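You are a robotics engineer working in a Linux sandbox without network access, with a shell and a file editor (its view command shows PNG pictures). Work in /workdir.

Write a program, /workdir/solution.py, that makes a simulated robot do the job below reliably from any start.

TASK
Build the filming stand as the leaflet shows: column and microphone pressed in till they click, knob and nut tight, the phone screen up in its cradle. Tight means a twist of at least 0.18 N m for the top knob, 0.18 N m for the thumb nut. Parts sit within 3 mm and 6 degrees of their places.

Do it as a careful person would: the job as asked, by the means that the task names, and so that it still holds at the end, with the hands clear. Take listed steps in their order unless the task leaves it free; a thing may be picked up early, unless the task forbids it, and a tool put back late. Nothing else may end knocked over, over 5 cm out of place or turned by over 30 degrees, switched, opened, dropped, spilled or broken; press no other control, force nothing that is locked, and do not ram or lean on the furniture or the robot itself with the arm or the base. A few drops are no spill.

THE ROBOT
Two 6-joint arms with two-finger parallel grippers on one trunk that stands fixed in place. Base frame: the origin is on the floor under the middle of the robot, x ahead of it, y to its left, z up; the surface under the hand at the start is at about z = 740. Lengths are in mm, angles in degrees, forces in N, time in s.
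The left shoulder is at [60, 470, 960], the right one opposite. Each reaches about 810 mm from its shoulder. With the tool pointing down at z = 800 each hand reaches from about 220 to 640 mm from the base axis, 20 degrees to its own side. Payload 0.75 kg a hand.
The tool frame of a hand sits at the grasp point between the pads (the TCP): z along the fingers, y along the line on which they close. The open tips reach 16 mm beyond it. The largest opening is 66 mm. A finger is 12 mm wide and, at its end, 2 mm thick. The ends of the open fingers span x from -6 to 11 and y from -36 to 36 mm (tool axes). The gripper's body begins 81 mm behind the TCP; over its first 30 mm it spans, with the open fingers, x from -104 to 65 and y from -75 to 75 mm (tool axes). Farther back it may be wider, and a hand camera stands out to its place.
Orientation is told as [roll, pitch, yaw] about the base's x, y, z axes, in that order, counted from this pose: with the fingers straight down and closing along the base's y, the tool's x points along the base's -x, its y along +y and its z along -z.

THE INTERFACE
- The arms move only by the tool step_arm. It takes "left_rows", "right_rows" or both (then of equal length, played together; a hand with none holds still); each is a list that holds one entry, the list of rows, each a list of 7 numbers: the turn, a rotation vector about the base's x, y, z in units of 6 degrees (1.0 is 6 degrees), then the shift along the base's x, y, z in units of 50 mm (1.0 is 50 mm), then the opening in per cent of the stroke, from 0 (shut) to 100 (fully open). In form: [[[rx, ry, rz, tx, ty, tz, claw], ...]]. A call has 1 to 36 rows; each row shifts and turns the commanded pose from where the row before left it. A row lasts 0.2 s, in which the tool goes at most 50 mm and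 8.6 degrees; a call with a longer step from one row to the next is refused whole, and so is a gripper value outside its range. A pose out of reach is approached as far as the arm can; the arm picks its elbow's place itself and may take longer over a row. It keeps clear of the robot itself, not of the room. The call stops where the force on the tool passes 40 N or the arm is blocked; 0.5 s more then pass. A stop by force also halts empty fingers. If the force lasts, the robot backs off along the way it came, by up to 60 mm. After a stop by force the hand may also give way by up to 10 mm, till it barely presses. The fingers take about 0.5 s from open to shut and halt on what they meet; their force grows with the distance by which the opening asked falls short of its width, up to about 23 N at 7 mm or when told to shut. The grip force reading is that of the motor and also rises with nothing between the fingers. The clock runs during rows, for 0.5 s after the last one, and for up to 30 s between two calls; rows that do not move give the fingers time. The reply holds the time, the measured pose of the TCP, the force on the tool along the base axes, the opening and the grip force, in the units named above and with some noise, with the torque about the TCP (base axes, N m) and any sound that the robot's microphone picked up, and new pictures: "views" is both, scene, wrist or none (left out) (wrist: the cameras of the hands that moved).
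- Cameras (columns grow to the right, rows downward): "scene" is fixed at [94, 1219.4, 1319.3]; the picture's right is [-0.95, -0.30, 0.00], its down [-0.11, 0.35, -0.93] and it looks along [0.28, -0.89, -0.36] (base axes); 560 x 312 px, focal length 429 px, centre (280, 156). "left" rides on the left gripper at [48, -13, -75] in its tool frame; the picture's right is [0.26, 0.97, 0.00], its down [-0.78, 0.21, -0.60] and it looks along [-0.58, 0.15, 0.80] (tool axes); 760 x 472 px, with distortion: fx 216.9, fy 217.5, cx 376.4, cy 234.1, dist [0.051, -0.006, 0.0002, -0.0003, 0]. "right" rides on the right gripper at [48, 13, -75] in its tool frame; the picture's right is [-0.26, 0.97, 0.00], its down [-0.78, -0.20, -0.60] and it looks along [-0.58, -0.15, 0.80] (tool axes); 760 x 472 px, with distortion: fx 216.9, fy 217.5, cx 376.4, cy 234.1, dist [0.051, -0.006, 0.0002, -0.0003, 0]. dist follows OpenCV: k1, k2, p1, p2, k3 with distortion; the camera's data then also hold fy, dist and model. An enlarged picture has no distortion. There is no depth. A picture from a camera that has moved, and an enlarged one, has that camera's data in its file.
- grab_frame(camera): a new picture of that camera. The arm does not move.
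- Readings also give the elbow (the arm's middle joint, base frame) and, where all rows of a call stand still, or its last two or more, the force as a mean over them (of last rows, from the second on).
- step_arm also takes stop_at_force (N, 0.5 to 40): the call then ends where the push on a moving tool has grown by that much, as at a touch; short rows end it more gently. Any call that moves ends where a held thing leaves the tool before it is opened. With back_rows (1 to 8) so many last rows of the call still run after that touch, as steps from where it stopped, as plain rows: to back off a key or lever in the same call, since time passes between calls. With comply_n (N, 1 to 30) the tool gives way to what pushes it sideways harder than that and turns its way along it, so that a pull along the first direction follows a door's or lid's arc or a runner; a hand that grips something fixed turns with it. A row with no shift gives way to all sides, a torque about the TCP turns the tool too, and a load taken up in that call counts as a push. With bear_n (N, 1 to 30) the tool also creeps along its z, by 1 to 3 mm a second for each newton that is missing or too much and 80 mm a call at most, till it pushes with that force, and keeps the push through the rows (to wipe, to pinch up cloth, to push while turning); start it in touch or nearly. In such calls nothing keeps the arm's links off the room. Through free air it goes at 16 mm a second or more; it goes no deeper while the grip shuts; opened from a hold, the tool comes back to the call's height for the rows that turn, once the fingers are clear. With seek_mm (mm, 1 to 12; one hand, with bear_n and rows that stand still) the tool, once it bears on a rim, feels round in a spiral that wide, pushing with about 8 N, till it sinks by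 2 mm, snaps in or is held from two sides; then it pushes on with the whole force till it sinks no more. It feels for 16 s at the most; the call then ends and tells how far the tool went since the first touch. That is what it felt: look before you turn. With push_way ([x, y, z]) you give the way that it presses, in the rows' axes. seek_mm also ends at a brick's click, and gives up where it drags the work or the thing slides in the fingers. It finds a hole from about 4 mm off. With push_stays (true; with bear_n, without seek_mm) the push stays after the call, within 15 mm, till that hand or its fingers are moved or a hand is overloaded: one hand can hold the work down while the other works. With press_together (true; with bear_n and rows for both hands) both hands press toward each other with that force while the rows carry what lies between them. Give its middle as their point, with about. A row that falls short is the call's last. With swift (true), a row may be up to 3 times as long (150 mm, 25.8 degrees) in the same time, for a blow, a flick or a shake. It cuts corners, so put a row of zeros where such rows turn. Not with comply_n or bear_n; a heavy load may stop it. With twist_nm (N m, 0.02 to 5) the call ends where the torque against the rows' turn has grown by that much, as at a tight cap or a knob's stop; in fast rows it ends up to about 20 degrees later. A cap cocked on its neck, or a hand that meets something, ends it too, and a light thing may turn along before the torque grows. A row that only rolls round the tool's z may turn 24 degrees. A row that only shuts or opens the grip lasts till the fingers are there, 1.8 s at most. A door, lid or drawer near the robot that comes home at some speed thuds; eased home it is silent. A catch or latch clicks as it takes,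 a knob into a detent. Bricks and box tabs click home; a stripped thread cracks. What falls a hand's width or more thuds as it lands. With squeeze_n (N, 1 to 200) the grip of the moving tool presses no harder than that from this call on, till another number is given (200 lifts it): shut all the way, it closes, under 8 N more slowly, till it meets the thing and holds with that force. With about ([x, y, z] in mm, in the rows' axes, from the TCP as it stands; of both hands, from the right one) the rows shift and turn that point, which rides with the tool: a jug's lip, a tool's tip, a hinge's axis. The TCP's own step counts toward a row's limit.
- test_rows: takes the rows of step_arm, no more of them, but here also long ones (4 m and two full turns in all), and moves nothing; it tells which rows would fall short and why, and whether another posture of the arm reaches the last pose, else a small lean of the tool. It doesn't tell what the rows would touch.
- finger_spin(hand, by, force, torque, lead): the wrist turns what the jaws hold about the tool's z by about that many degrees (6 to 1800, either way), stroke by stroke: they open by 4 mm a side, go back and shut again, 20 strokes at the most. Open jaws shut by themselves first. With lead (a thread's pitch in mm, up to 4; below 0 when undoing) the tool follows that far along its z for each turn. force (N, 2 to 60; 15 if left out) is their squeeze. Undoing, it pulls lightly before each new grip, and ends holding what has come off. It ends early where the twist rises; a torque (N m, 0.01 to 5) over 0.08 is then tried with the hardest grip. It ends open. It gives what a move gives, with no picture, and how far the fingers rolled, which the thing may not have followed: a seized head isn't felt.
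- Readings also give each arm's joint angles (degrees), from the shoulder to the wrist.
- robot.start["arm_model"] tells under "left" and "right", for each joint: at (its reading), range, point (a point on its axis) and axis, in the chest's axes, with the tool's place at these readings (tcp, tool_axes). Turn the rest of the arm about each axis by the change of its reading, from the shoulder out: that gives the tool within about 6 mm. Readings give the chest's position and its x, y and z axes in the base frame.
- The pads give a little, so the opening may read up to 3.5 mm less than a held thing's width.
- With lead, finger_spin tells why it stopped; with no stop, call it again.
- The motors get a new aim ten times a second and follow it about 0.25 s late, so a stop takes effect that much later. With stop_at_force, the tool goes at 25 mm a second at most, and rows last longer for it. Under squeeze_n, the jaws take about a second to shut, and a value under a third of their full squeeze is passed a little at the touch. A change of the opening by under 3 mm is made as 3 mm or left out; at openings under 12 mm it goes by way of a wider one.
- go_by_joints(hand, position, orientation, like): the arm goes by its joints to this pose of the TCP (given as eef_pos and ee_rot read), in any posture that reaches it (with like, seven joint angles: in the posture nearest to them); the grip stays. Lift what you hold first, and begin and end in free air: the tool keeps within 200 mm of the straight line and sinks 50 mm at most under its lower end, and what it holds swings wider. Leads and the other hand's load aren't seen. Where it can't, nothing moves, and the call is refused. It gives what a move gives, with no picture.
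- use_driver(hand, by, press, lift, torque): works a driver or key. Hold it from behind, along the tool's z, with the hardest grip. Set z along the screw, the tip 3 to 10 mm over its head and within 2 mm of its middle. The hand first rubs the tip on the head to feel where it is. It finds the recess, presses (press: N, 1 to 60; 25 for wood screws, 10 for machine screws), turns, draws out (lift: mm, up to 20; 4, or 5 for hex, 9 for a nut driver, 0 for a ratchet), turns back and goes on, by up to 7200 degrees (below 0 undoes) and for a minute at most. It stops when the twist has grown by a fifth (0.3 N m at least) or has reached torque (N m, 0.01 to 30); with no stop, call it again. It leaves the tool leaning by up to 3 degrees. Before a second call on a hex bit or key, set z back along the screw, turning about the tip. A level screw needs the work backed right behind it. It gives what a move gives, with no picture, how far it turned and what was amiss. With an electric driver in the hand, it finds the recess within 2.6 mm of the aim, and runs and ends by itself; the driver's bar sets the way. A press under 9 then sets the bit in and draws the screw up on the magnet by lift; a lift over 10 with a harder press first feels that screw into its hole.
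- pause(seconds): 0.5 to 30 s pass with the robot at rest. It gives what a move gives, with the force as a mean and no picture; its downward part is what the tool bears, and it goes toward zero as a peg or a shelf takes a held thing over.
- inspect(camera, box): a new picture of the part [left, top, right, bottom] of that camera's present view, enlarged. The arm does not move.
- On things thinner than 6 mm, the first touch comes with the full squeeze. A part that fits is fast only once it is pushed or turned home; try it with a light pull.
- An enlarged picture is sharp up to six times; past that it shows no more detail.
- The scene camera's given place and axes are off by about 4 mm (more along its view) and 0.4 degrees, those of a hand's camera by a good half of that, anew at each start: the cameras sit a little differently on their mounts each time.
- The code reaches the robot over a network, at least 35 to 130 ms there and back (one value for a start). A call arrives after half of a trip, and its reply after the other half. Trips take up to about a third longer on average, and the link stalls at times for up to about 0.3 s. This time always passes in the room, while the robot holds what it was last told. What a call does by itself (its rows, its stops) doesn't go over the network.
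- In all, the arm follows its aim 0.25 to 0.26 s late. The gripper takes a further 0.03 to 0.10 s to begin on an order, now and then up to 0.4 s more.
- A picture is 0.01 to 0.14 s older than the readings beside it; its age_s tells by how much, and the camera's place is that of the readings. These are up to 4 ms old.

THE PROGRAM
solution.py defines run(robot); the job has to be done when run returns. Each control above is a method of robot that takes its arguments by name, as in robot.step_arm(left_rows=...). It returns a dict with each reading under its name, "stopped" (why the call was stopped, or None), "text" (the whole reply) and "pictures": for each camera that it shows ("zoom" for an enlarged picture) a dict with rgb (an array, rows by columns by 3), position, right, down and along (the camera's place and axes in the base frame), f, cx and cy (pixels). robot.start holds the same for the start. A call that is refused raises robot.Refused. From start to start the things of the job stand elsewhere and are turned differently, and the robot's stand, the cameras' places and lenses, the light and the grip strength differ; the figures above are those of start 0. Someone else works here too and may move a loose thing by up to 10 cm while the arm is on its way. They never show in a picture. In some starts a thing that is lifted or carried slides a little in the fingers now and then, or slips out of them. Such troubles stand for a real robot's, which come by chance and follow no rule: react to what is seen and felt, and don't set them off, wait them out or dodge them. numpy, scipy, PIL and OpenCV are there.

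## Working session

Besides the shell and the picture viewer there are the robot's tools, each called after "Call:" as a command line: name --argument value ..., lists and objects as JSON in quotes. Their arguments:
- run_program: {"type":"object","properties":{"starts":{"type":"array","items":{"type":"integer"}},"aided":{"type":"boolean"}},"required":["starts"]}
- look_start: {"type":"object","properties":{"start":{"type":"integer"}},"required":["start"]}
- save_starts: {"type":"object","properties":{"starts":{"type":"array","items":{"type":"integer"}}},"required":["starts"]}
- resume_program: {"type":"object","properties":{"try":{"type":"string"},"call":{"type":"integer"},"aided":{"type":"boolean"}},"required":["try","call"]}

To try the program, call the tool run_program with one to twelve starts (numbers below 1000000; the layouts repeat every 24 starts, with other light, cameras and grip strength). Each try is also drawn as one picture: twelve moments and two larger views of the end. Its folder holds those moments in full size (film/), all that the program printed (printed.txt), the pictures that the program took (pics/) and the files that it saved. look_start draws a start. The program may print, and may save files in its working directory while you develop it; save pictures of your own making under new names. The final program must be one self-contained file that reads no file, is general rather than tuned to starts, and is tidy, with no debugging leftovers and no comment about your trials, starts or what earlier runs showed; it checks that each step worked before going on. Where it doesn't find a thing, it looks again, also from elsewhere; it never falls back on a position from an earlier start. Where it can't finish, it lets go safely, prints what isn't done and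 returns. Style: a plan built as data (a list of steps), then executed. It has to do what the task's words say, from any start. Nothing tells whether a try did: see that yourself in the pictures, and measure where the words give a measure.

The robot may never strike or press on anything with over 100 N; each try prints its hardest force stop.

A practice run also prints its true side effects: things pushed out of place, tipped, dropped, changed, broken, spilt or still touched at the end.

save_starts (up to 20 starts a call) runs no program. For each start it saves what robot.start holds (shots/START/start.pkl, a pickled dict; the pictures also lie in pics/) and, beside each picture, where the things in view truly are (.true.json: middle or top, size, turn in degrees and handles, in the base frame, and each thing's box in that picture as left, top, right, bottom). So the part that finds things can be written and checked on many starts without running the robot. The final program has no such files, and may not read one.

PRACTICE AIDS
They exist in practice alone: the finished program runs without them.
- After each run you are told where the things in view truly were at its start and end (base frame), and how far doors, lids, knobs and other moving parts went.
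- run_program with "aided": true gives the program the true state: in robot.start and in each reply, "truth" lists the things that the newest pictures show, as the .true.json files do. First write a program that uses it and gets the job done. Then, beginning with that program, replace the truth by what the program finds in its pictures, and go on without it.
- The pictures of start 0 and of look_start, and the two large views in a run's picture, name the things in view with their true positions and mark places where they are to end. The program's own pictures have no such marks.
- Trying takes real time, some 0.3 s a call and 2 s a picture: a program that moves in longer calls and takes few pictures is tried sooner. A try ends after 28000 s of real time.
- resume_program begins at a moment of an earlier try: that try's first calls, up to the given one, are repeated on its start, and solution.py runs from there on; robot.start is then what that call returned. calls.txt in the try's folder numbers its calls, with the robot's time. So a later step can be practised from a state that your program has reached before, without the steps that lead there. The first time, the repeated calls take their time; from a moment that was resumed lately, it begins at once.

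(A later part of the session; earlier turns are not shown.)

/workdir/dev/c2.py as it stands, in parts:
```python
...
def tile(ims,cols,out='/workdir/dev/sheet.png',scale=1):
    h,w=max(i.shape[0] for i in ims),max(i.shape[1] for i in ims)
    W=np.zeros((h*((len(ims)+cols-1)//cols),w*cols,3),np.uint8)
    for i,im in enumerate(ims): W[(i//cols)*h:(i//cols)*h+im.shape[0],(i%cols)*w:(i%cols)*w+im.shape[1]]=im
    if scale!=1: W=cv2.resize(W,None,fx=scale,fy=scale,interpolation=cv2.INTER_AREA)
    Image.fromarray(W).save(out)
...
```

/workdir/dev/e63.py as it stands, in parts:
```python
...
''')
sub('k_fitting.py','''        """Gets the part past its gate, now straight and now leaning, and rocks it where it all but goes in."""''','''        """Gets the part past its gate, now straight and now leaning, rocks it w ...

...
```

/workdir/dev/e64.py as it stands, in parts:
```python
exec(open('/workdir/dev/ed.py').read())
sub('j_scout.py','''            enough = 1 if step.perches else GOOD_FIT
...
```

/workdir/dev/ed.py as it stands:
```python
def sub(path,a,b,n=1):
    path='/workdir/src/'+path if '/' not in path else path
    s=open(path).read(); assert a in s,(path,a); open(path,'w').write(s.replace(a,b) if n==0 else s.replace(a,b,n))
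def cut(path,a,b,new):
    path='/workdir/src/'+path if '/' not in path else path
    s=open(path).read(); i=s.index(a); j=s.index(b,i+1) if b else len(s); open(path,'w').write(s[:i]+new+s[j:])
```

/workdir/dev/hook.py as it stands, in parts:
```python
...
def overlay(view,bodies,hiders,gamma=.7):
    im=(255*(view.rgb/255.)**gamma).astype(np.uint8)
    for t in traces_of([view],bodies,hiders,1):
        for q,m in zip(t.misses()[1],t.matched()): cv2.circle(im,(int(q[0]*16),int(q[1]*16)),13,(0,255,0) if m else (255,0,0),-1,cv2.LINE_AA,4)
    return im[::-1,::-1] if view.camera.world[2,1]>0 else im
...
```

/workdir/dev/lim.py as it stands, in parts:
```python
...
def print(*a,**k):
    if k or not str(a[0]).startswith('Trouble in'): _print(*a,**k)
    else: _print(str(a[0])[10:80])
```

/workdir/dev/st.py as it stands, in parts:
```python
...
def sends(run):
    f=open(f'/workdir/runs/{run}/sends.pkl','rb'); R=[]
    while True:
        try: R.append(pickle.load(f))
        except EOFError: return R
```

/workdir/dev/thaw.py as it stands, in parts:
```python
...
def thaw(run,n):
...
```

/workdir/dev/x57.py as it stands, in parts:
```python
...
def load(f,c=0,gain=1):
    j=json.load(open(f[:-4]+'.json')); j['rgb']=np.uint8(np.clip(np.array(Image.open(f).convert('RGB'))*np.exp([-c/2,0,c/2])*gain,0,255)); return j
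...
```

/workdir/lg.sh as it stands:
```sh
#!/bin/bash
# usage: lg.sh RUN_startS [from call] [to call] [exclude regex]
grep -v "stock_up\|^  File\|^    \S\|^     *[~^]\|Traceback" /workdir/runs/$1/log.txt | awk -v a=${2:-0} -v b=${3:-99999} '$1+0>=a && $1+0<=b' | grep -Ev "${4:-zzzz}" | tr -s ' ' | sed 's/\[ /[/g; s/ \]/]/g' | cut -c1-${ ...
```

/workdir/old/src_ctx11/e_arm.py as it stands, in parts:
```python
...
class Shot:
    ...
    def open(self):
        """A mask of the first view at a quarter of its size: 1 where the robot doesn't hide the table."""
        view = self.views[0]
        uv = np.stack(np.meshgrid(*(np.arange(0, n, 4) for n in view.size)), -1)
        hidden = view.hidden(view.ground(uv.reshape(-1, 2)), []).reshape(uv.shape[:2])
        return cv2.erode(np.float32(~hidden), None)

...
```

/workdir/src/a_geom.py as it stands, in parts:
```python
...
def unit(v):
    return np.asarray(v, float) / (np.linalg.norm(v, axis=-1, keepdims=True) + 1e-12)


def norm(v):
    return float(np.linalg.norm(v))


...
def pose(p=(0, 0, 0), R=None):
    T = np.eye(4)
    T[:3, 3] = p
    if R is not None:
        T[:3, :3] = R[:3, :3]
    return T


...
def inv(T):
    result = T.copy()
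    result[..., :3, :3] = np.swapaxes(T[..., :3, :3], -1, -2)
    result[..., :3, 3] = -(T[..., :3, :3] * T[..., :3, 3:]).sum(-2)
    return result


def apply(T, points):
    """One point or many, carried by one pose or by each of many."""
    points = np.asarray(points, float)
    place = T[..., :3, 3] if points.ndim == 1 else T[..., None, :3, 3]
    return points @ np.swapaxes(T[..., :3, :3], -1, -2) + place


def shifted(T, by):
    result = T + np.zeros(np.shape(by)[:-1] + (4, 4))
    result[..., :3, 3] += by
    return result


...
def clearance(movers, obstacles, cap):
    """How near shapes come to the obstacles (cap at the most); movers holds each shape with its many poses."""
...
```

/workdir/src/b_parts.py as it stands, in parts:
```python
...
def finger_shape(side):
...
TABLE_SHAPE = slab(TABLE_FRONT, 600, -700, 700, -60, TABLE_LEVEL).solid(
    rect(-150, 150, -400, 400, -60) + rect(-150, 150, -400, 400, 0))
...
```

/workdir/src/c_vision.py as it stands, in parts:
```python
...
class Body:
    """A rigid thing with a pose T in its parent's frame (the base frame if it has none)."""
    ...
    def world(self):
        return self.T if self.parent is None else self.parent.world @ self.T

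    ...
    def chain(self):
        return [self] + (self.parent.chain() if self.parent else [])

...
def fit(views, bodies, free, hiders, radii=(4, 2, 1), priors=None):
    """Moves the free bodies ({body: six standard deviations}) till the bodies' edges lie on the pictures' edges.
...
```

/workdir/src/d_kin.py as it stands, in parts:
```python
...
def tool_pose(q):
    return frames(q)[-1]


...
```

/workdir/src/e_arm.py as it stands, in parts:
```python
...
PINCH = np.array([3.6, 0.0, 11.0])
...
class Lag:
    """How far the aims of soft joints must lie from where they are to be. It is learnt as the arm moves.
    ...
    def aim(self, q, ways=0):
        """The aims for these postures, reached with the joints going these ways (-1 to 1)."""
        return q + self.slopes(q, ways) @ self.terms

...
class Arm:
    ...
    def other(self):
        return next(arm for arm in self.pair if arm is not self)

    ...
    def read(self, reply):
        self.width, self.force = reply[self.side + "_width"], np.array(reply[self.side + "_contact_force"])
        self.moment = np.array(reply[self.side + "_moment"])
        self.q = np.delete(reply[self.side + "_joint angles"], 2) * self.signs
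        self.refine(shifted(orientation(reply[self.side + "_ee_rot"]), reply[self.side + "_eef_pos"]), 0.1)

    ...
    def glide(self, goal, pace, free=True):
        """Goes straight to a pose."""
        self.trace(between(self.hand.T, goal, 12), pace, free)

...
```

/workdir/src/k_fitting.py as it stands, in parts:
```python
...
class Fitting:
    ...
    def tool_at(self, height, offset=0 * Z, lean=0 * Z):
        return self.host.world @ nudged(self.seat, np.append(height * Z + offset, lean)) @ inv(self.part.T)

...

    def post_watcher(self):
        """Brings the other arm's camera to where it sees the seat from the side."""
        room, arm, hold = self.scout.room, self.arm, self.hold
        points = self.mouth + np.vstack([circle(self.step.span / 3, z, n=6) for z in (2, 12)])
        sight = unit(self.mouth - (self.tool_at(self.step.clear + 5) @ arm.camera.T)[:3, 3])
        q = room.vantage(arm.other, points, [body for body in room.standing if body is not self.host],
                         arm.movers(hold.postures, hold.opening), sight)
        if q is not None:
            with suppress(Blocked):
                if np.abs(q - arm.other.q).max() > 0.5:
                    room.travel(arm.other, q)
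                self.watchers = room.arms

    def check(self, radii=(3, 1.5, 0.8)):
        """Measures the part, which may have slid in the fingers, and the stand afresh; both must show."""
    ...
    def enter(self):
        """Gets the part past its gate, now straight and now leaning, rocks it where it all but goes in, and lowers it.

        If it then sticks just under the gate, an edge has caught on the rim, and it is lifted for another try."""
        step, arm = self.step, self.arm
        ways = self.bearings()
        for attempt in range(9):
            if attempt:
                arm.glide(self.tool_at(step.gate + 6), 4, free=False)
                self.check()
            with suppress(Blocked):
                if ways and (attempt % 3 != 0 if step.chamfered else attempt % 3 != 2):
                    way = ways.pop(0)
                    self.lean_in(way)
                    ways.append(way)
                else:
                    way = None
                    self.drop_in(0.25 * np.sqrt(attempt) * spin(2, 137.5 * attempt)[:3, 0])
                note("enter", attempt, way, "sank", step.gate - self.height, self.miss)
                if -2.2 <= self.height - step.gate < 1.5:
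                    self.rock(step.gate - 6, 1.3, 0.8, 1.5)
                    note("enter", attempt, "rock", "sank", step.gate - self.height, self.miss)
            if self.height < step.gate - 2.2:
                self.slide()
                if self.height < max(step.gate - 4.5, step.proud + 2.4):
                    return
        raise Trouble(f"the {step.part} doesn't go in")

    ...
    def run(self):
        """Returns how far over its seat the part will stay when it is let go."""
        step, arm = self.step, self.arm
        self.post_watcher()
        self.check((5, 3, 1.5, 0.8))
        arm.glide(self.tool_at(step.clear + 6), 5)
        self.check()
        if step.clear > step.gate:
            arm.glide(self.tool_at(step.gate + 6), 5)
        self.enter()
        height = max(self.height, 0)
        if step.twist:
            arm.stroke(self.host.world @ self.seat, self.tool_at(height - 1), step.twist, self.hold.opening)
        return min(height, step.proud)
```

```bash
cd /workdir && cat > dev/e65.py <<'E'
exec(open('/workdir/dev/ed.py').read())
sub('k_fitting.py','''    def post_watcher(self):
        """Brings the other arm's camera to where it sees the seat from the side."""
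''','''    def post_watcher(self, camera):
        """Brings the other arm's camera to where it sees the seat from the side, across the sight from this pose."""
''')
sub('k_fitting.py','''        sight = unit(self.mouth - (self.tool_at(self.step.clear + 5) @ arm.camera.T)[:3, 3])
''','')
sub('k_fitting.py','''hold.opening), sight)''','''hold.opening), unit(self.mouth - camera[:3, 3]))''')
sub('k_fitting.py','''        self.post_watcher()
''','''        self.post_watcher(self.tool_at(step.clear + 5) @ arm.camera.T)
''')
sub('k_fitting.py','''                arm.glide(self.tool_at(step.gate + 6), 4, free=False)
                self.check()
''','''                arm.glide(self.tool_at(step.gate + 6), 4, free=False)
                if attempt % 3 == 0:
                    self.post_watcher(arm.other.camera.world)
                self.check()
''')
E
python3 dev/e65.py; sed -n 262,272p runs/045_start500039/calls.txt | cut -c1-400; W=220 ./lg.sh 045_start500039 266 420 | grep -v "search\|rate\| try " | head -40; cat > dev/x65.py <<'E'
exec(open('/workdir/dev/thaw.py').read())
run='045_start500039'; ims=[]
for n in (26,27):
    d=thaw(run,n); fit(d['views'],d['bodies'],d['free'],d['hiders'],d['radii'],d['priors'])
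    ims+=[overlay(v,d['bodies']+[b for b in d['hiders'] if b.name in('base','microphone','column','short spacer')],d['hiders'],flip=False) for v in d['views'][:1]]
    print(d['bodies'][0].world.round(2), d['views'][0].camera.world.round(2))
tile(ims,2)
E
python3 dev/x65.py; ls runs/045_start500039/film
```

```text
262 510.9 s inspect
263 517.1 s step_arm
264 517.2 s inspect
265 518.7 s step_arm
266 520.0 s step_arm
267 521.8 s step_arm
268 522.6 s go_by_joints
269 523.8 s step_arm
270 524.5 s step_arm
271 526.5 s step_arm
272 527.7 s step_arm
 267 522 > stopped in row 6 (right hand): the force on the tool passed its limit at 42 N (the readings are from after the stop); the commanded pose is now the measured one
 267 522 TROUBLE the right arm was stopped (stopped in row 6 (right hand): the force on the tool passed its limit at 42 N (the readings are from after the stop); the commanded pose is now the measured one)
 270 524 grip 44.00 43.80
 307 591 rss 400
 307 591 choose ===== yoke [-11. -1. 14.] r15^ az7 c1 | r15^ az3 c1 [-25. -96. 9.] True
 309 623 fit028 look_at x1 yoke 0.91/536 | 
 313 629 grip 0 41.10
 315 631 fit029 look_at_load x1 yoke 0.88/474 | yoke[0. 0.6 1. -0. -1.1 0.]
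 317 635 fit030 look_at_load x1 yoke 0.87/467 | 
 320 643 fit031 study yoke 0.88/1067 column 0.91/238 | base[1.2 -0.2 -0. 0. 0. 0.2] hand[-0.1 0.2 1.1 -0.1 -0.1 -0.1] hand[-1.1 -0.1 0.8 0.2 0.2 0.1] yoke[0.2 -0.3 -0.2 0.1 0.8 0.1] column[0.3 0.3 -1.3 0.2 -0.2 0.2]
 323 645 fit032 study yoke 0.88/1169 column 0.88/209 | 
 328 653 enter 0 None sank -0.95 [-0.32 0.91 105.35 0.22 -0.61 0.3]
 329 657 enter 0 rock sank 2.45 [-0.96 -0.11 101.95 0.13 -0.09 0.17]
 330 658 slide 6.00 95.95 [-0.65 -0.1 96.1 -0.02 0.08 0.19]
 331 660 slide 12.00 84.10 [-0.72 -0.14 85.82 0.04 0.07 0.12]
 332 661 slide 18 67.82 [-0.88 0.01 70.87 0.14 -0.12 -0.12]
 333 663 slide 18 52.87 [-1.13 -0.27 56.11 0.1 -0.11 -0.14]
 334 664 slide 18 38.11 [-1.07 -0.52 41.09 0.19 -0.17 -0.32]
 335 666 slide 18 23.09 [-1.71 -0.25 27.14 0.3 -0.29 0.13]
 336 667 slide 18 9.14 [-1.24 -0.06 12.95 0.27 -0.19 0.16]
 337 669 slide 18 -3.00 [-0.74 -0.07 1.29 0.28 -0.26 0.2]
 338 670 slide 18 -3.00 [-0.64 -0.02 1.3 0.15 -0.11 0.17]
 339 672 slide 5.00 -3.00 [-0.63 -0.2 1.2 0.24 -0.4 -0.02]
 340 674 slide 5.00 -3.00 [-0.7 -0.1 0.8 -0.11 -0.01 0.41]
 342 676 grip 61.80 62.10
 346 679 fit033 study base 0.95/635 column 0.92/379 microp 0.66/62 short 0.87/85 yoke 0.88/1042 | base[-1. 0.8 0. -0. -0. -0.2] yoke[0.2 -0.1 0.9 0.2 -0.1 0.5] column[0.2 -0.1 0.7 0. -0.2 0.5] short [-0.2 0.6 -0.2 0.4 -0
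 346 679 GAUGE yoke [0.19 -0.11 0.91 0.2 -0.12 0.53]
 346 679 STATE 6 real 908
 346 679 choose ===== long spacer [-137. -67. -1.] r50u az-56 c5 | r50u az5 c4 [0. 0. 38.] True
 350 696 fit034 look_at x1 long s 0.99/384 | long s[0.2 -0.9 1.5 -0.4 -0.3 1.1]
 354 701 grip 0 28.80
 356 703 fit035 look_at_load x1 long s 0.98/182 | long s[-0.1 0.8 0.2 -0.2 0.4 0.2]
 358 708 fit036 look_at_load x1 long s 1.00/212 | long s[0. 0.3 -0. -1.1 0. -0.9]
 361 713 fit037 study long s 0.99/242 column 0.87/440 | base[0.2 -0.9 0. -0. -0. 0.] hand[-0.5 -0.2 -0.7 -0. 0.1 -0.1] hand[0.3 1.1 0.4 0.2 -0.1 0.1] long s[-0.1 -0.6 -0.1 2.1 0.1 1.7] column[-0.2 0.1 -0.6 -0.2 0. -0.5]
 364 715 fit038 study long s 0.94/264 column 0.83/396 | base[-0.2 -0.7 -0. -0. 0. -0.2] hand[0.6 0.6 0.8 0.2 0.2 -0.] long s[0.2 -0.4 0.2 1.3 0.4 1.]
 369 724 enter 0 None sank -0.14 [0.33 0.82 88.54 -0.2 -0.63 0.33]
 370 727 enter 0 rock sank 3.18 [-0.62 -0.36 85.22 0.4 -0.15 -0.1]
 371 728 slide 6.00 79.22 [-0.12 -0.08 77.99 -0.05 0.12 -0.17]
 372 730 slide 12.00 65.99 [0.07 -0.18 67.3 0.32 -0.42 -0.33]
 373 731 slide 18 49.30 [0.15 0.06 53.45 0.23 -0.28 -0.35]
[[  1.    -0.01  -0.   -14.65]
 [  0.01   1.    -0.02  -1.44]
 [  0.     0.02   1.    14.42]
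 [  0.     0.     0.     1.  ]] [[ -0.96  -0.22  -0.17  -5.01]
 [ -0.22   0.98  -0.01  68.59]
 [  0.16   0.03  -0.99 157.64]
 [  0.     0.     0.     1.  ]]
[[  1.    -0.02   0.   -15.41]
 [  0.02   1.    -0.02  -0.26]
 [ -0.     0.02   1.    14.07]
 [  0.     0.     0.     1.  ]] [[  -0.97    0.2     0.14  -26.94]
 [   0.17    0.11    0.98 -153.16]
 [   0.18    0.97   -0.14   91.56]
 [   0.      0.      0.      1.  ]]
00_0s.png
01_89s.png
02_131s.png
03_214s.png
04_337s.png
05_534s.png
06_774s.png
07_1116s.png
08_1304s.png
09_1612s.png
10_1887s.png
11_2269s.png
```

View /workdir/dev/sheet.png

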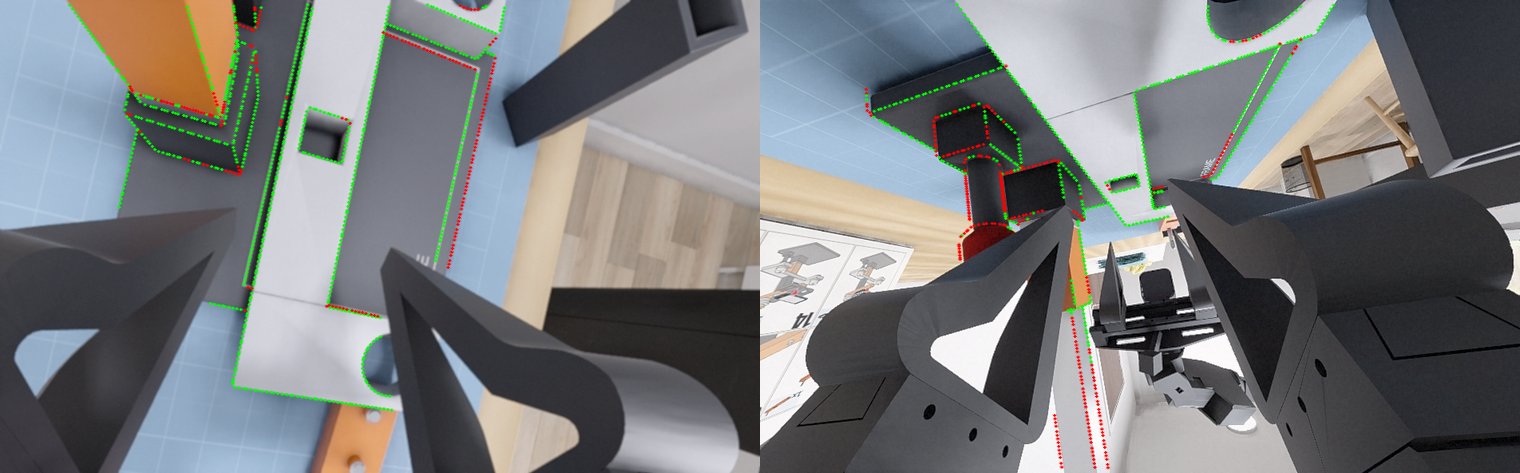

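```bash
cd /workdir && sed -n '/^def palm_shape/,/^def [a-z_]*(/p;/^def finger_shape/,/^def [a-z_]*(/p' src/*.py | head -60; sed -n '/^class Holds/,/^class Held/p' src/i_grasp.py; grep -n "def clearance" -A28 src/g_room.py; grep -n "def movers" -A16 src/e_arm.py
```

```text
def finger_shape(side):
    tip = [(-1.3, 0, 15.8), (8.5, 0, 15.8), (-1.3, 2.5, 15.8), (8.5, 2.5, 15.8)]
    knee = [(-19, 4.5, -38), (18.5, 4.5, -38), (-19, 16, -38), (18.5, 22, -38)]
    heel = [(-25, 6, -54), (26, 6, -48), (26, 24, -48), (26, 6, -56), (26, 24, -56), (-22, 20, -54)]
    root = [(x, y, -79) for x in (-21, 21) for y in (7, 27)]
    shape = Shape(halo=1.8)
    for corners in (tip + knee, knee + heel + root):
        shape.solid([(x, side * y, z) for x, y, z in corners])
    return shape


def palm_shape(side):
def palm_shape(side):
    shape = Shape(halo=2.0, berth=4)
    for x0, x1, y0, y1, z0, z1 in ((-22, 22, -75, 75, -104, -79), (20, 34, -35, 35, -104, -79),
                                   (-39, 22, -23, 23, -215, -104), (-66, -38, -15, 15, -136, -104)):
        shape.solid(rect(x0, x1, y0, y1, z0) + rect(x0, x1, y0, y1, z1))
    shape.solid([(x, y, z) for x, z in ((-108, -116), (-99, -88), (-58, -108), (-69, -139)) for y in (-23, 23)])
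    return shape.solid([(x, side * y, z) for x, z in ((44, -84), (54, -70), (67, -80), (58, -94), (34, -92))
                        for y in (4, 26)])


FOREARM_SHAPE = slab(-30, 320, -28, 28, -26, 26, halo=2.0, berth=12)
UPPER_ARM_SHAPE = slab(-25, 85, -35, 35, 0, 330, halo=2.0, berth=12)

# What the arms keep clear of: the table, the wall at its right end, the robot's own stand (in its frame)
# and, till they are found, the room that the parts and the leaflet may take
TABLE_SHAPE = slab(TABLE_FRONT, 600, -700, 700, -60, TABLE_LEVEL).solid(
    rect(-150, 150, -400, 400, -60) + rect(-150, 150, -400, 400, 0))
WALL_SHAPE = slab(-700, 600, -800, -695, -60, 900)
STAND_SHAPE = slab(-300, 175, -620, 620, 600, 833).rod(95, 833, 910, 60, 470).rod(95, 833, 910, 60, -470)
UNSEEN_SHAPE = slab(-200, 250, -480, 480, 0, 230).solid(rect(168, 500, -350, 400, 0) + rect(320, 500, -350, 400, 275))

# A part's paints from its foot up (each reaches to that height), the turn about its z that changes nothing,
# and the ways in which it can rest (tilts about its x and y), the usual one first
KINDS = {
    "base": ({"dark": 99}, 360, [(0, 0)]),
    "yoke": ({"pale": 99}, 360, [(0, 0), (180, 0)]),
    "boom": ({"orange": 15.7, "pale": 99}, 360, [(0, 0), (90, 0), (-90, 0)]),
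    "cradle": ({"dark": 99}, 180, [(0, 0), (180, 0)]),
    "phone": ({"pale": 99}, 360, [(0, 0)]),
    "column rest": ({"wood": 99}, 90, [(0, 0)]),
    "column": ({"pale": 999}, 90, [(0, 91.7)]),
    "lamp": ({"dark": 23.7, "pale": 99}, 0, [(0, 0), (0, 77), (0, 101), (0, 180)]),
    "long spacer": ({"dark": 99}, 90, [(0, 0), (0, 90)]),
    "short spacer": ({"orange": 99}, 90, [(0, 0), (0, 90)]),
    "microphone rest": ({"wood": 99}, 90, [(0, 0)]),
    "microphone": ({"pale": 13.8, "dark": 43.6, "red": 99}, 0, [(0, 83)]),
    "weight": ({"pale": 99}, 0, [(0, 0), (0, 90)]),
    "knob": ({"dark": 99}, 0, [(0, 0), (0, 90), (0, 170)]),
    "washer": ({"pale": 99}, 0, [(0, 0), (0, 90)]),
    "nut": ({"brass": 99}, 0, [(0, 0), (0, 180), (0, 90)]),
}
# Parts that look much alike either way up, with the heights of their bodies' middles
TWO_FACED = {"knob": 10.5, "nut": 9.75}
# ---------------------------------------------------------------------------
# Vision: shapes are fitted to the edges in one or more pictures
# ---------------------------------------------------------------------------
LOGARITHMS = np.log(np.arange(256, dtype=np.float32) + 25)

class Holds:
    """The ways in which an arm can hold a part at a pose, carry it so high from there, and let go of it.

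    drop: how far over the pose the part is let go; twist: how far the hand must be able to turn it there;
    keep_off: more bodies to keep clear of; margin: more room for all that reaches as high as the part."""

    def __init__(self, room, arm, part, P, height, drop=0.0, twist=0.0, grasps=None, keep_off=(), margin=0.0):
        self.arm, self.grasps, self.known = arm, grasps or grasps_of(part.name), {}
        self.height, self.drop = height, drop
        self.part, self.obstacles = Body(part.name, part.shape, P), room.obstacles(part) + list(keep_off)
        self.firm = [b for b in self.obstacles if b is room.table or b in room.built or b.name.endswith("rest")]
        self.margin, level = margin, P[2, 3] + 5 if margin else np.inf
        self.firm = [body for body in self.firm if apply(body.world, body.shape.hull)[:, 2].max() < level]
        self.tools = shifted(P, drop * Z) @ self.grasps.turned
        moves = [pose(Z * rise) for rise in np.linspace(0, height - drop, int((height - drop) / 30) + 2)]
        self.turns = int(np.ceil(twist / 9))
        moves = list(P @ spin(2, np.linspace(-twist, 0, self.turns, endpoint=False)) @ inv(P)) + moves
        self.q = arm.joints(np.array(moves)[:, None, None] @ self.tools)
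        smooth = np.abs(np.diff(self.q, axis=0)).max((0, 3)) < 45
        above = lowest_of_hand(self.tools) > ground_at(P[:3, 3]) - 7
        self.bounds = np.where(smooth & above, strain(self.q).max(0) + 20 * (drop > 0), np.inf)
        for failed in room.shunned:
            alike = self.tools[..., :3, 2] @ (failed.part.T @ failed.grasp)[:3, 2] > 0.93
            self.bounds += 40 * alike * (failed.arm is arm)

    def danger(self, q, opening):
        """The cost of what the arm comes near in these postures. Fingers may all but touch what is firm."""
        palm, *fingers, forearm = self.arm.movers(q, opening)
        loose = [body for body in self.obstacles if body not in self.firm]
        room = np.minimum(clearance([palm, forearm], self.obstacles, 18), clearance(fingers, loose, 18)) - self.margin
        return crowding(room, 1, 12, 60) + crowding(clearance(fingers, self.firm, 4), 0.6, 4, 15 + 6 * self.margin)

    def best(self, g):
        """The best hold with this grasp, or None."""
        if g not in self.known:
            holds, costs = {}, self.bounds[g].copy()
            able = np.isfinite(costs)
            if able.any():
                costs[able] += self.danger(self.q[0, g, able], self.grasps.widths[g])

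            def surcharge(s):
                holds[s] = self.hold(g, s)
                return holds[s].cost - costs[s] if holds[s] else np.inf

            self.known[g] = holds.get(cheapest(costs, surcharge, 12))
        return self.known[g]

    def hold(self, g, s):
        arm, tool, width, q = self.arm, self.tools[g, s], self.grasps.widths[g], self.q[:, g, s]
        cost = self.bounds[g, s] + self.danger(q, width).max()
        back, up = -tool[:3, 2], Z - tool[:3, 1] * tool[2, 1]
        ways = ((unit(up + back), 0), (unit(up), 1), (back, 2)) if np.isfinite(cost) else ()
        options = [(way, min(width + spare, Arm.STROKE), price + extra)
                   for way, price in ways for spare, extra in ((20, 0), (10, 10))]
        paths = [arm.joints(shifted(tool, np.outer((0, 7, 15, 28, BACK_OFF), way))) for way, _, _ in options]
        bounds, dangers = [option[2] + strain(path).max() / 2 for option, path in zip(options, paths)], {}

        def surcharge(i):
            path, opening = np.vstack([q[:self.turns], paths[i]]), options[i][1]
            room = clearance(arm.movers(path, opening), [self.part], 12)
            if room.min() < self.grasps.spare:
                return np.inf
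            dangers[i] = self.danger(path, opening).max() + 2 * (12 - room[-1])
            return dangers[i]

        i = cheapest(bounds, surcharge, 12)
        if i is None:
            return None
        way, opening, _ = options[i]
        return Hold(arm, self.part, self.grasps.turned[g, s], width, width * (1 - self.grasps.give),
                    np.vstack([q, paths[i]]), opening, way, self.height, self.drop, cost + bounds[i] + dangers[i])

    @cached_property
    def costs(self):
        """For each grasp, the cost of its best hold."""
        holds = [self.best(g) for g in range(len(self.bounds))]
        return self.grasps.costs + [hold.cost if hold else np.inf for hold in holds]


class InHand:
    """Ways in which an arm has a part in its hand, wherever it got it."""

    def __init__(self, arm, part, grasps):
        self.arm, self.part, self.grasps = arm, part, grasps
        self.costs, self.bounds = grasps.costs, np.zeros((len(grasps.costs), 1))

    def best(self, g):
        width = self.grasps.widths[g]
        return Hold(self.arm, self.part, self.grasps.turned[g, 0], width, width, self.arm.q[None])


class Held(InHand):
153:    def movers(self, q, opening, load=None):
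154-        """The arm's shapes with their poses in these postures; load is a shape with its pose in the hand."""
155-        chain = self.frames(np.atleast_2d(q))
156-        parts = [(self.hand.shape, np.eye(4))] + ([load] if load else [])
157-        parts += [(finger.shape, pose(Y * s * opening / 2)) for finger, s in zip(self.fingers, (-1, 1))]
158-        return [(shape, chain[-1] @ T) for shape, T in parts] + [(FOREARM_SHAPE, chain[2])]
159-
160-    @property
161-    def load(self):
162-        return self.held and (self.held.shape, self.held.T)
163-
164-    def camera_at(self, q, errors):
165-        return nudged(self.told_root, errors[:6]) @ tool_pose(q + errors[6:12]) @ nudged(self.told_mount, errors[12:])
166-
167-    def camera_slopes(self, q):
168-        here = self.camera_at(q, self.errors)
169-        return np.stack([gap(here, self.camera_at(q, self.errors + 0.01 * step)) * 100 for step in np.eye(18)], -1)
```

```bash
cd /workdir && grep -n "^PINCH\|^BACK_OFF\|PINCH =\|BACK_OFF =\|BACK_OFF," src/*.py | head -4; cat > dev/x66.py <<'E'
exec(open('/workdir/dev/thaw.py').read())
run='045_start500039'
d=thaw(run,27); fit(d['views'],d['bodies'],d['free'],d['hiders'],d['radii'],d['priors']); v=d['views'][0]; yoke=d['bodies'][0]
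print([b.name for b in v.blinders],[b.name for b in v.camera.chain()])
hand=[b for b in v.camera.chain() if b.name=='hand'][0]; T=hand.world; print(T, apply(inv(yoke.world),apply(T,PINCH)))
goal=apply(yoke.world,np.array([0,-40,9.])); step=goal-apply(T,PINCH); print(step,norm(step))
for f in (0,.5,.8,.9,1):
    G=shifted(T,f*step); out=[]
    for name,shape,P in (('palm',hand.shape,G),('f-',finger_shape(-1),G@pose(-Y*22)),('f+',finger_shape(1),G@pose(Y*22))):
        for b in d['hiders']+[Body('table',TABLE_SHAPE)]:
            c=clearance([(shape,P[None])],[b],15)[0]
            if c<15: out.append((name,b.name,round(float(c),1)))
    print(f,out)
E
python3 dev/x66.py
```

```text
src/e_arm.py:4:PINCH = np.array([3.6, 0.0, 11.0])
src/g_room.py:4:BACK_OFF, LIFT = 45.0, 40.0
['finger', 'finger', 'hand', 'finger', 'finger', 'upper arm', 'forearm'] ['camera', 'hand']
[[  0.01  -1.    -0.01 -14.83]
 [ -0.69  -0.01   0.72 -64.55]
 [ -0.72   0.    -0.69  73.59]
 [  0.     0.     0.     1.  ]] [ -0.6  -57.86  50.49]
[  0.23  18.71 -41.12] 45.175795992957546
0 [('f-', 'microphone', 12.9)]
0.5 [('f-', 'base', 13.8), ('f-', 'yoke', 7.3), ('f-', 'microphone', 7.9), ('f+', 'yoke', 7.3)]
0.8 [('f-', 'base', 8.5), ('f-', 'yoke', 4.9), ('f-', 'microphone', 4.9), ('f+', 'base', 11.9), ('f+', 'yoke', 5.1)]
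0.9 [('f-', 'base', 7.8), ('f-', 'yoke', 4.9), ('f-', 'microphone', 4.1), ('f+', 'base', 7.8), ('f+', 'yoke', 5.0)]
1 [('palm', 'yoke', 11.8), ('f-', 'base', 3.7), ('f-', 'yoke', 5.0), ('f-', 'microphone', 3.2), ('f+', 'base', 3.7), ('f+', 'yoke', 5.0)]
```

```bash
cd /workdir && ls runs/045_start500039 | head -50 | tr '\n' ' '; sed -n '205,380p' src/e_arm.py; cat dev/hook.py | head -70
```

```text
calls.txt film film.png fits log.txt pics printed.txt sends.pkl solution.py state_0.pkl state_1.pkl state_10.pkl state_11.pkl state_12.pkl state_13.pkl state_14.pkl state_15.pkl state_16.pkl state_17.pkl state_18.pkl state_19.pkl state_2.pkl state_3.pkl state_4.pkl state_5.pkl state_6.pkl state_7.pkl state_8.pkl state_9.pkl         self.refine(camera_pose(picture) @ inv(self.told_mount), 0.02)
        view = View(picture, self.camera)
        view.blinders = self.blinders
        return view

    # Motion

    def call(self, method, **arguments):
        try:
            reply = getattr(self.robot, method)(**arguments)
        except self.robot.Refused as refusal:
            raise Trouble(f"the {self.side} arm refused a move ({refusal})") from refusal
        for arm in self.pair:
            arm.read(reply)
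        self.clicks += len(re.findall("snap|click", "".join(re.findall("heard:.*", reply["text"]))))
        return reply

    def sync(self):
        """In free air: gives the arm an aim that is known exactly, a little over where it is."""
        aim = self.lag.aim(self.q) - (0, 3, 0, 0, 0, 0)
        T = self.shoulder @ tool_pose(aim)
        angles = Rotation.from_matrix((T @ DOWN)[:3, :3]).as_euler("xyz", degrees=True)
        with suppress(Trouble):
            reply = self.call("go_by_joints", hand=self.side, position=T[:3, 3].tolist(), orientation=angles.tolist(),
                              like=np.insert(aim * self.signs, 2, 0).tolist())
            self.astray = bool(reply["stopped"])
            self.aim = self.q.copy() if self.astray else aim

    def send(self, aims, openings=None):
        """Plays these joint aims, a row each, with these openings or with the one that the fingers have."""
        poses = tool_pose(np.vstack([self.aim, aims]))
        rows, openings = [], [self.opening] * len(aims) if openings is None else openings
        for step, self.opening in zip(gap(poses[:-1], poses[1:]), openings):
            n = int(max(norm(step[:3]) / 48, norm(step[3:]) / 8.3)) + 1
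            claw = float(np.clip(100 * self.opening / self.STROKE, 0, 100))
            rows += [[*(step[3:] / 6 / n).tolist(), *(step[:3] / 50 / n).tolist(), claw]] * n
        for start in range(0, len(rows), 36):
            reply = self.call("step_arm", **{self.side + "_rows": [rows[start:start + 36]]})
            if reply["stopped"]:
                self.aim, self.astray = self.q.copy(), True
                raise Trouble(f"the {self.side} arm was stopped ({reply['stopped']})")
        self.aim = np.array(aims[-1])

    def follow(self, path, free=True, openings=None):
        """Goes through these postures, a row each. In free air the lag is learnt."""
        start = self.q
        if leeway(path).min() < min(leeway(start), 0) - 4:
            raise Blocked(f"the {self.side} arm can't reach that far")
        ways = np.clip(np.diff(np.vstack([start, path]), axis=0) / 0.04, -1, 1)
        aims = self.lag.aim(path, ways)
        self.send(np.vstack([aims, aims[-1]]), None if openings is None else [*openings, openings[-1]])
        if free:
            self.lag.learn(self.aim, self.q, ways[-1], norm((self.q - start) * (1, 1, 1, 0.5, 0.5, 0.2)))

    def trace(self, tools, pace, free=True):
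        """Goes from the first of these poses through the others, at so many millimetres a row and no joint hurrying."""
        path, steps = self.joints(tools), np.linalg.norm(gap(tools[:-1], tools[1:]).reshape(-1, 2, 3), axis=2)
        rows = np.hstack([steps / (pace, min(0.75 * pace, 6)), np.abs(np.diff(path, axis=0)) / 7]).max(1)
        self.follow(paced(path, rows), free)

    def glide(self, goal, pace, free=True):
        """Goes straight to a pose."""
        self.trace(between(self.hand.T, goal, 12), pace, free)

    def settle(self, goal, tolerance, tries, way=Z):
        """Comes to a pose afresh from that way till the tool lies within the tolerance across it; returns the miss."""
        q = self.joints(goal)
        run_up, least = self.joints(shifted(goal, 6 * way)) - q, np.array([0.15, 0.35, 0.4, 0.35, 0.35, 0.3])
        outward = np.where(way @ self.root[:3, :3] @ jacobian(q)[:3] < 0, -1, 1)
        run_up = np.where(np.abs(run_up) < least, outward * least, run_up)
        for _ in range(tries):
            self.follow(q + np.outer((1, 1, 0.5, 0), run_up))
            miss = apply(self.hand.T, PINCH) - apply(goal, PINCH)
            note("  try", miss, self.q - q, np.sign(run_up), q.round())
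            if norm(np.cross(miss, way)) < tolerance and abs(miss @ way) < 1.6:
                break
        return miss

    def push(self, q, force):
        """How far beyond a posture the aim must lie for the fingertips to exert this force."""
        J, R = jacobian(q + self.errors[6:12]), self.root[:3, :3]
        torque = np.cross(self.hand.T[:3, :3] @ PINCH / 1000, force)
        return (np.degrees(J[:3].T @ (force @ R)) / 1000 + J[3:].T @ (torque @ R)) / Lag.STIFFNESS

    def bear_down(self, start, force):
        """Presses down where the tool touched at the pose start, stirring a little; returns how far it had sunk."""
        sunk = (apply(start, PINCH) - apply(self.hand.T, PINCH))[2]
        q = self.joints(shifted(start, -sunk * Z))
        if leeway(q) < -8:
            raise Trouble(f"the {self.side} arm can't reach that far")
        aim = self.lag.aim(q, np.sign(self.push(q, -Z)))
        self.send([aim + self.push(q, push) for push in (*circle(2, -force, n=4), -force * Z)])
        return sunk

    def relax(self):
        """Stays where it is and presses no more."""
        self.send(np.linspace(self.aim, self.lag.aim(self.q), 4)[1:])

    def stroke(self, axis, start, angle, opening):
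        """Turns the tool from the pose start clockwise about the z of a frame, opens it and goes back a little higher.

        Returns the torque that the turn met at its end, and how far the tool was then pulled aside."""
        tools = axis @ spin(2, np.linspace(0, -angle, int(angle / 3) + 2)) @ inv(axis) @ start
        tools = tools[:max(2, np.append(leeway(self.joints(tools)) > -3, False).argmin())]
        self.trace(shifted(tools, -Z), 8, free=False)
        lever = (self.hand.place - axis[:3, 3]) @ self.root[:3, :3] / 1000
        torque, aside = (self.moment + np.cross(lever, self.force))[2], gap(tools[-1], self.hand.T)[:2]
        note("stroke", torque, self.force, gap(tools[-1], self.hand.T).round(1), self.other.force, self.width)
        self.grip(opening)
        self.trace(shifted(tools, np.outer(np.minimum(np.arange(len(tools)), 2.5), Z))[::-1], 8)
        return torque, aside

    def grip(self, opening):
        self.send([self.aim], [opening])

# ---- dev hooks
import pickle,time,traceback,os
from PIL import Image
np.set_printoptions(precision=2,suppress=True,linewidth=200)
LOG=open('log.txt','w',buffering=1); DEV=dict(calls=0,t=0,n=0,t0=time.time(),fits=[],views=[])
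def note(*a):
    print('%4d %5.0f'%(DEV['calls'],DEV['t']),*['%.2f'%x if isinstance(x,(float,np.floating)) else x for x in a],file=LOG)
class Spy:
    def __init__(s,r): s._r=r; s.start=r.start; s.Refused=r.Refused
    def __getattr__(s,n):
        def f(**k):
            DEV['calls']+=1; r=getattr(s._r,n)(**k); DEV['t']=r.get('time_s',DEV['t']); DEV['r']=r
            if n not in('inspect','grab_frame'):
                import re
                t=[l for l in re.sub(r"(left|right) joints allow a turn about the tool's z of: \[.*?\]|stops so far: \d+, the hardest at \d+ N","",r['text']).split('\n') if l.strip() and not l.startswith(('left_','right_','chest','time_s'))]
                if t: note('  >',*t)
            return r
        return f
def overlay(view,bodies,hiders,gamma=.7):
    im=(255*(view.rgb/255.)**gamma).astype(np.uint8)
    for t in traces_of([view],bodies,hiders,1):
        for q,m in zip(t.misses()[1],t.matched()): cv2.circle(im,(int(q[0]*16),int(q[1]*16)),13,(0,255,0) if m else (255,0,0),-1,cv2.LINE_AA,4)
    return im[::-1,::-1] if view.camera.world[2,1]>0 else im
def freeze(views,bodies,free,hiders,radii,priors):
    ids={}
    def enc(b):
        if b is None: return None
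        if id(b) not in ids:
            ids[id(b)]=[len(ids),None]; ids[id(b)][1]=(b.name,b.T.copy(),enc(b.parent),None if b.shape is None else float(b.shape.hull[:,1].mean()) if b.shape.corners else 0)
        return ids[id(b)][0]
    d=dict(views=[(cv2.imencode('.png',v.rgb)[1],v.f,v.centre,v.k,enc(v.camera),[enc(b) for b in v.blinders]) for v in views],bodies=[enc(b) for b in bodies],free={enc(b):s for b,s in free.items()},hiders=[enc(b) for b in hiders],radii=radii,priors={enc(b):T for b,T in (priors or {}).items()})
    d['nodes']=dict(ids.values()); return d
_fit=fit
def record(who,frozen,views,bodies,hiders,before,r):
    DEV['n']+=1; os.makedirs('fits',exist_ok=True); pickle.dump(frozen,open('fits/%03d.pkl'%DEV['n'],'wb'))
    note('fit%03d'%DEV['n'],who,' '.join('%s %.2f/%d'%(b.name[:6],*s) for b,s in r.items() if s[1] or len(r)<2),'|',' '.join('%s%s'%(b.name[:6],gap(T,b.T).round(1)) for b,T in before.items() if np.abs(gap(T,b.T)).max()>.6))
    if views:
        ims=[overlay(v,bodies,hiders) for v in views]; h=min(i.shape[0] for i in ims)
        Image.fromarray(np.hstack([i[:h] for i in ims])).save('fits/%03d.jpg'%DEV['n'],quality=85)
def fit(views,bodies,free,hiders,radii=(4,2,1),priors=None):
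    import sys
    who=sys._getframe(1).f_code.co_name; DEV['tries']=DEV.get('tries',0)+1
    if who in('rate','calibrate_on_mat','match','<lambda>'): return _fit(views,bodies,free,hiders,radii,priors)
    before={b:b.T for b in free}; frozen=freeze(views,bodies,free,hiders,radii,priors)
    r=_fit(views,bodies,free,hiders,radii,priors); record(who,frozen,views,bodies,hiders,before,r)
    return r
_match=Scout.match
def match(s,views,part,doubt,starts):
    import sys
    before={part:part.T}; frozen=freeze(views,[part],{part:doubt},s.room.things,(5,3,1.5,1),None); DEV['tries']=0
    found=_match(s,views,part,doubt,starts)
    record('%s x%d %s'%(sys._getframe(1).f_code.co_name,DEV['tries'],'' if found else 'LOST'),frozen,views,[part],s.room.things,before,_fit(views,[part],{},s.room.things,(1,)))
    return found
Scout.match=match
def desc(h):
    T=h.arm.frames(h.postures[0])[-1]; return '%s%.0f%s%s az%.0f c%.0f'%(h.arm.side[0],180-tilt_of(T),'u' if T[2,0]<0 else '^','d' if h.drop else '',np.degrees(np.arctan2(T[1,2],T[0,2])),h.cost)
def spy(cls,name,show):
    f=getattr(cls,name)
    def g(*a,**k):
        r=f(*a,**k); note(name,*show(r,*a,**k)); return r
    setattr(cls,name,g)
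spy(Builder,'choose',lambda r,s,step,*a,**k:('=====',step.part,r[0].place.round(),desc(r[1][0]),'|',desc(r[1][1]),apply(r[1][0].grasp,PINCH).round(),r[2]))
spy(Arm,'grip',lambda r,s,o:(o,s.width))
spy(Scout,'survey',lambda r,s:[a.errors.round(1) for a in s.room.arms])
spy(Scout,'seek',lambda r,s,shots:['stock_up',r,' '.join('%s%s'%(b.name[:5],b.place.round().astype(int)) for b in s.room.things)])
_init=Trouble.__init__
def _tinit(s,*a): _init(s,*a); note('TROUBLE',*a)
Trouble.__init__=_tinit
_run=run
```

```bash
cd /workdir && sed -n 70,130p dev/hook.py
```

```text
_run=run
def run(robot):
    try: _run(Spy(robot))
    except Exception: traceback.print_exc(file=LOG); print(traceback.format_exc()[-300:])
    note('real',time.time()-DEV['t0'],'cpu',time.process_time())

def save_state(b,name):
    B=b.room.things; ix=lambda x: None if x is None else B.index(x) if x in B else -1-[a.hand for a in b.room.arms].index(x)
    pickle.dump(dict(start=DEV['start'],calls=DEV['calls'],arms=[{k:getattr(a,k) for k in('told_root','errors','fixes','trim','aim','opening')}|dict(held=ix(a.held),lagstate=(a.lag.terms,a.lag.doubt)) for a in b.room.arms],
        things=[(x.name,x.T,ix(x.parent)) for x in B],built=[ix(x) for x in b.room.built],seats={ix(x):T for x,T in b.scout.seats.items()},foreseen=b.foreseen,clicks=sum(a.clicks for a in b.room.arms)-b.clicks),open(name,'wb'))
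def load_state(robot,path):
    d=pickle.load(open(path,'rb')); now=robot.start; robot.start=DEV['start']=d['start']; b=Builder(robot); DEV['calls']=d['calls']
    B=b.room.things=[Body(n,SHAPES[n],T) for n,T,_ in d['things']]; ob=lambda i: None if i is None else B[i] if i>=0 else b.room.arms[-1-i].hand
    for x,(_,_,p) in zip(B,d['things']): x.parent=ob(p)
    b.room.built=[B[i] for i in d['built']]; b.scout.seats={B[i]:T for i,T in d['seats'].items()}
    for a,s in zip(b.room.arms,d['arms']):
        a.__dict__.update({k:v for k,v in s.items() if k!='lag'}); a.lag.terms,a.lag.doubt=s.get('lagstate',(a.lag.terms,a.lag.doubt)); a.held=ob(s['held']); a.calibrate(); a.trim=s['trim']; a.read(now)
    b.placed=dict(zip([s for s in PLAN if s.action=='fit'],b.room.built[1:])); b.foreseen=d.get('foreseen',True); b.clicks=-d.get('clicks',0)
    if 'foreseen' not in d:
        B.append(Body('leaflet',SHAPES['leaflet'],pose((181,110,0))))
        for s,x in b.placed.items(): x.T=b.scout.seats[x]=pose(s.seat)
    b.room.locate_stand(); return b
def truth(arm,names=('top knob','stand base','thumb nut')):
    DEV['k']=DEV.get('k',0)+1
    if not DEV['start'].get('truth') or DEV['k']%3: return ''
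    T=arm.robot.grab_frame(camera=arm.side).get('truth') or []
    T=T['things'] if isinstance(T,dict) else T
    return [(t['name'][:9],t['centre'],t['yaw'],t['tilt']) for t in T if t['name'] in names]
SENDS=open('sends.pkl','wb')
_send=Arm.send
def _logged_send(s,aims,*a,**k):
    import sys
    f=sys._getframe(1); names=[]
    while f and len(names)<4: names.append(f.f_code.co_name); f=f.f_back
    rec=dict(side=s.side,aim0=s.aim.copy(),q0=s.q.copy(),aims=np.array(aims),held=s.held and s.held.name,who=names,tag=DEV.get('tag'),lag=s.lag.terms.copy())
    try: _send(s,aims,*a,**k)
    finally:
        pickle.dump(rec|dict(q=s.q.copy(),aim=s.aim.copy(),force=s.force,moment=DEV['r'][s.side+'_moment'],call=DEV['calls'],t=DEV['t']),SENDS); SENDS.flush()
Arm.send=_logged_send
_seek=Scout.seek
def seek(s,shots):
    import fcntl,gc,resource
    with open('/tmp/seek%d.lock'%(os.getpid()%2),'a') as f:
        fcntl.flock(f,fcntl.LOCK_EX); r=_seek(s,shots); View.level.cache_clear(); gc.collect()
    note('rss',resource.getrusage(0).ru_maxrss//1024); return r
Scout.seek=seek
```

```bash
cd /workdir && sed -i 's/^def match(s,views,part,doubt,starts):/def match(s,views,part,doubt,starts,**kw):/; s/found=_match(s,views,part,doubt,starts)/found=_match(s,views,part,doubt,starts,**kw)/' dev/hook.py; cat > dev/x67.py <<'E'
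exec(open('/workdir/dev/c2.py').read())
def recs(run):
    out=[]
    with open(f'/workdir/runs/{run}/sends.pkl','rb') as f:
        while True:
            try: out.append(pickle.load(f))
            except EOFError: return out
rows=[]
for d in sorted(glob.glob('/workdir/runs/03[678]_*/sends.pkl')+glob.glob('/workdir/runs/045_*/sends.pkl')):
    run=d.split('/')[-2]; R=recs(run); k=0
    for r in R:
        if r['who']==['follow','trace','glide','reach_for']:
            lag=Lag(); lag.terms=r['lag']; aims=r['aims']; q=aims[-1].copy(); way=np.clip((aims[-1]-(aims[-3] if len(aims)>2 else r['aim0']))/0.04,-1,1)
            for _ in range(6): q=q-(lag.aim(q[None],way[None])[0]-aims[-1])
            miss=apply(tool_pose(r['q']),PINCH)-apply(tool_pose(q),PINCH); rows.append((run,r['call'],k,miss,r['force'])); k+=1
        else: k=0
for k in range(3):
    a=[x for x in rows if x[2]==k]; m=np.array([norm(x[3]) for x in a]); f=np.array([norm(x[4]) for x in a]); print(k,len(a),np.percentile(m,[50,90,99,99.7,100]),np.percentile(f,[50,90,99,99.7,100]))
    for i in np.argsort(-m)[:6]: print('   ',*a[i])
for x in rows:
    if x[0]=='045_start500039' and 262<x[1]<270: print(*x)
E
python3 dev/x67.py
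```

```text
0 1027 [ 1.52  2.85  5.23  8.56 19.06] [ 3.4   5.86  9.96 10.74 12.16]
    038_start360 614 0 [  0.24   0.45 -19.06] [9.  5.7 0.8]
    045_start500015 1165 0 [ 9.13  4.01 -1.52] [-0.8 -0.3  0. ]
    045_start500015 740 0 [ 8.56 -3.15 -0.44] [-2.5 -1.1  2.3]
    036_start316 54 0 [5.06 0.64 7.01] [ 0.8 -0.2  1. ]
    045_start500015 783 0 [7.01 1.24 1.53] [-2.3 -1.2  2.2]
    045_start500009 335 0 [-5.94  1.67 -0.43] [-3.1 -0.7  2. ]
1 1027 [ 1.27  2.64  5.22  6.6  14.4 ] [ 3.55  5.65  8.24  9.36 37.17]
    045_start500039 266 1 [ 3.8  -5.53 12.74] [-24.6 -19.2  20.2]
    045_start500015 1166 1 [6.28 3.57 0.34] [-0.9 -1.9  7.5]
    045_start500047 932 1 [1.24 0.57 6.5 ] [-3.4 -2.4  0.4]
    045_start500015 741 1 [ 5.83 -3.07 -0.59] [-2.5 -0.9  2.6]
    045_start500015 784 1 [6.17 1.67 1.22] [-1.8 -1.3  1.7]
    037_start346 55 1 [4.22 1.35 4.05] [1.  0.4 1.6]
2 1027 [ 1.19  2.65  5.25  6.35 15.75] [ 3.58  5.79  8.28  9.88 22.52]
    045_start500039 267 2 [ 3.69 -7.22 13.5 ] [ 3.1  1.5 -1.8]
    038_start362 592 2 [  0.53  -1.95 -12.1 ] [ 4.3 -4.7  2.5]
    038_start361 353 2 [4.   0.86 7.4 ] [-8.9 -6.4 13.3]
    037_start347 76 2 [4.85 0.21 4.14] [-5.5  0.7 19.9]
    045_start401 702 2 [3.13 1.46 4.83] [0.7 0.2 2.3]
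    036_start23 325 2 [ 1.97 -1.86  5.28] [-15.5 -12.6  10.4]
045_start500039 265 0 [ 1.18 -0.42  1.08] [-6.3 -3.7  3.8]
045_start500039 266 1 [ 3.8  -5.53 12.74] [-24.6 -19.2  20.2]
045_start500039 267 2 [ 3.69 -7.22 13.5 ] [ 3.1  1.5 -1.8]
```

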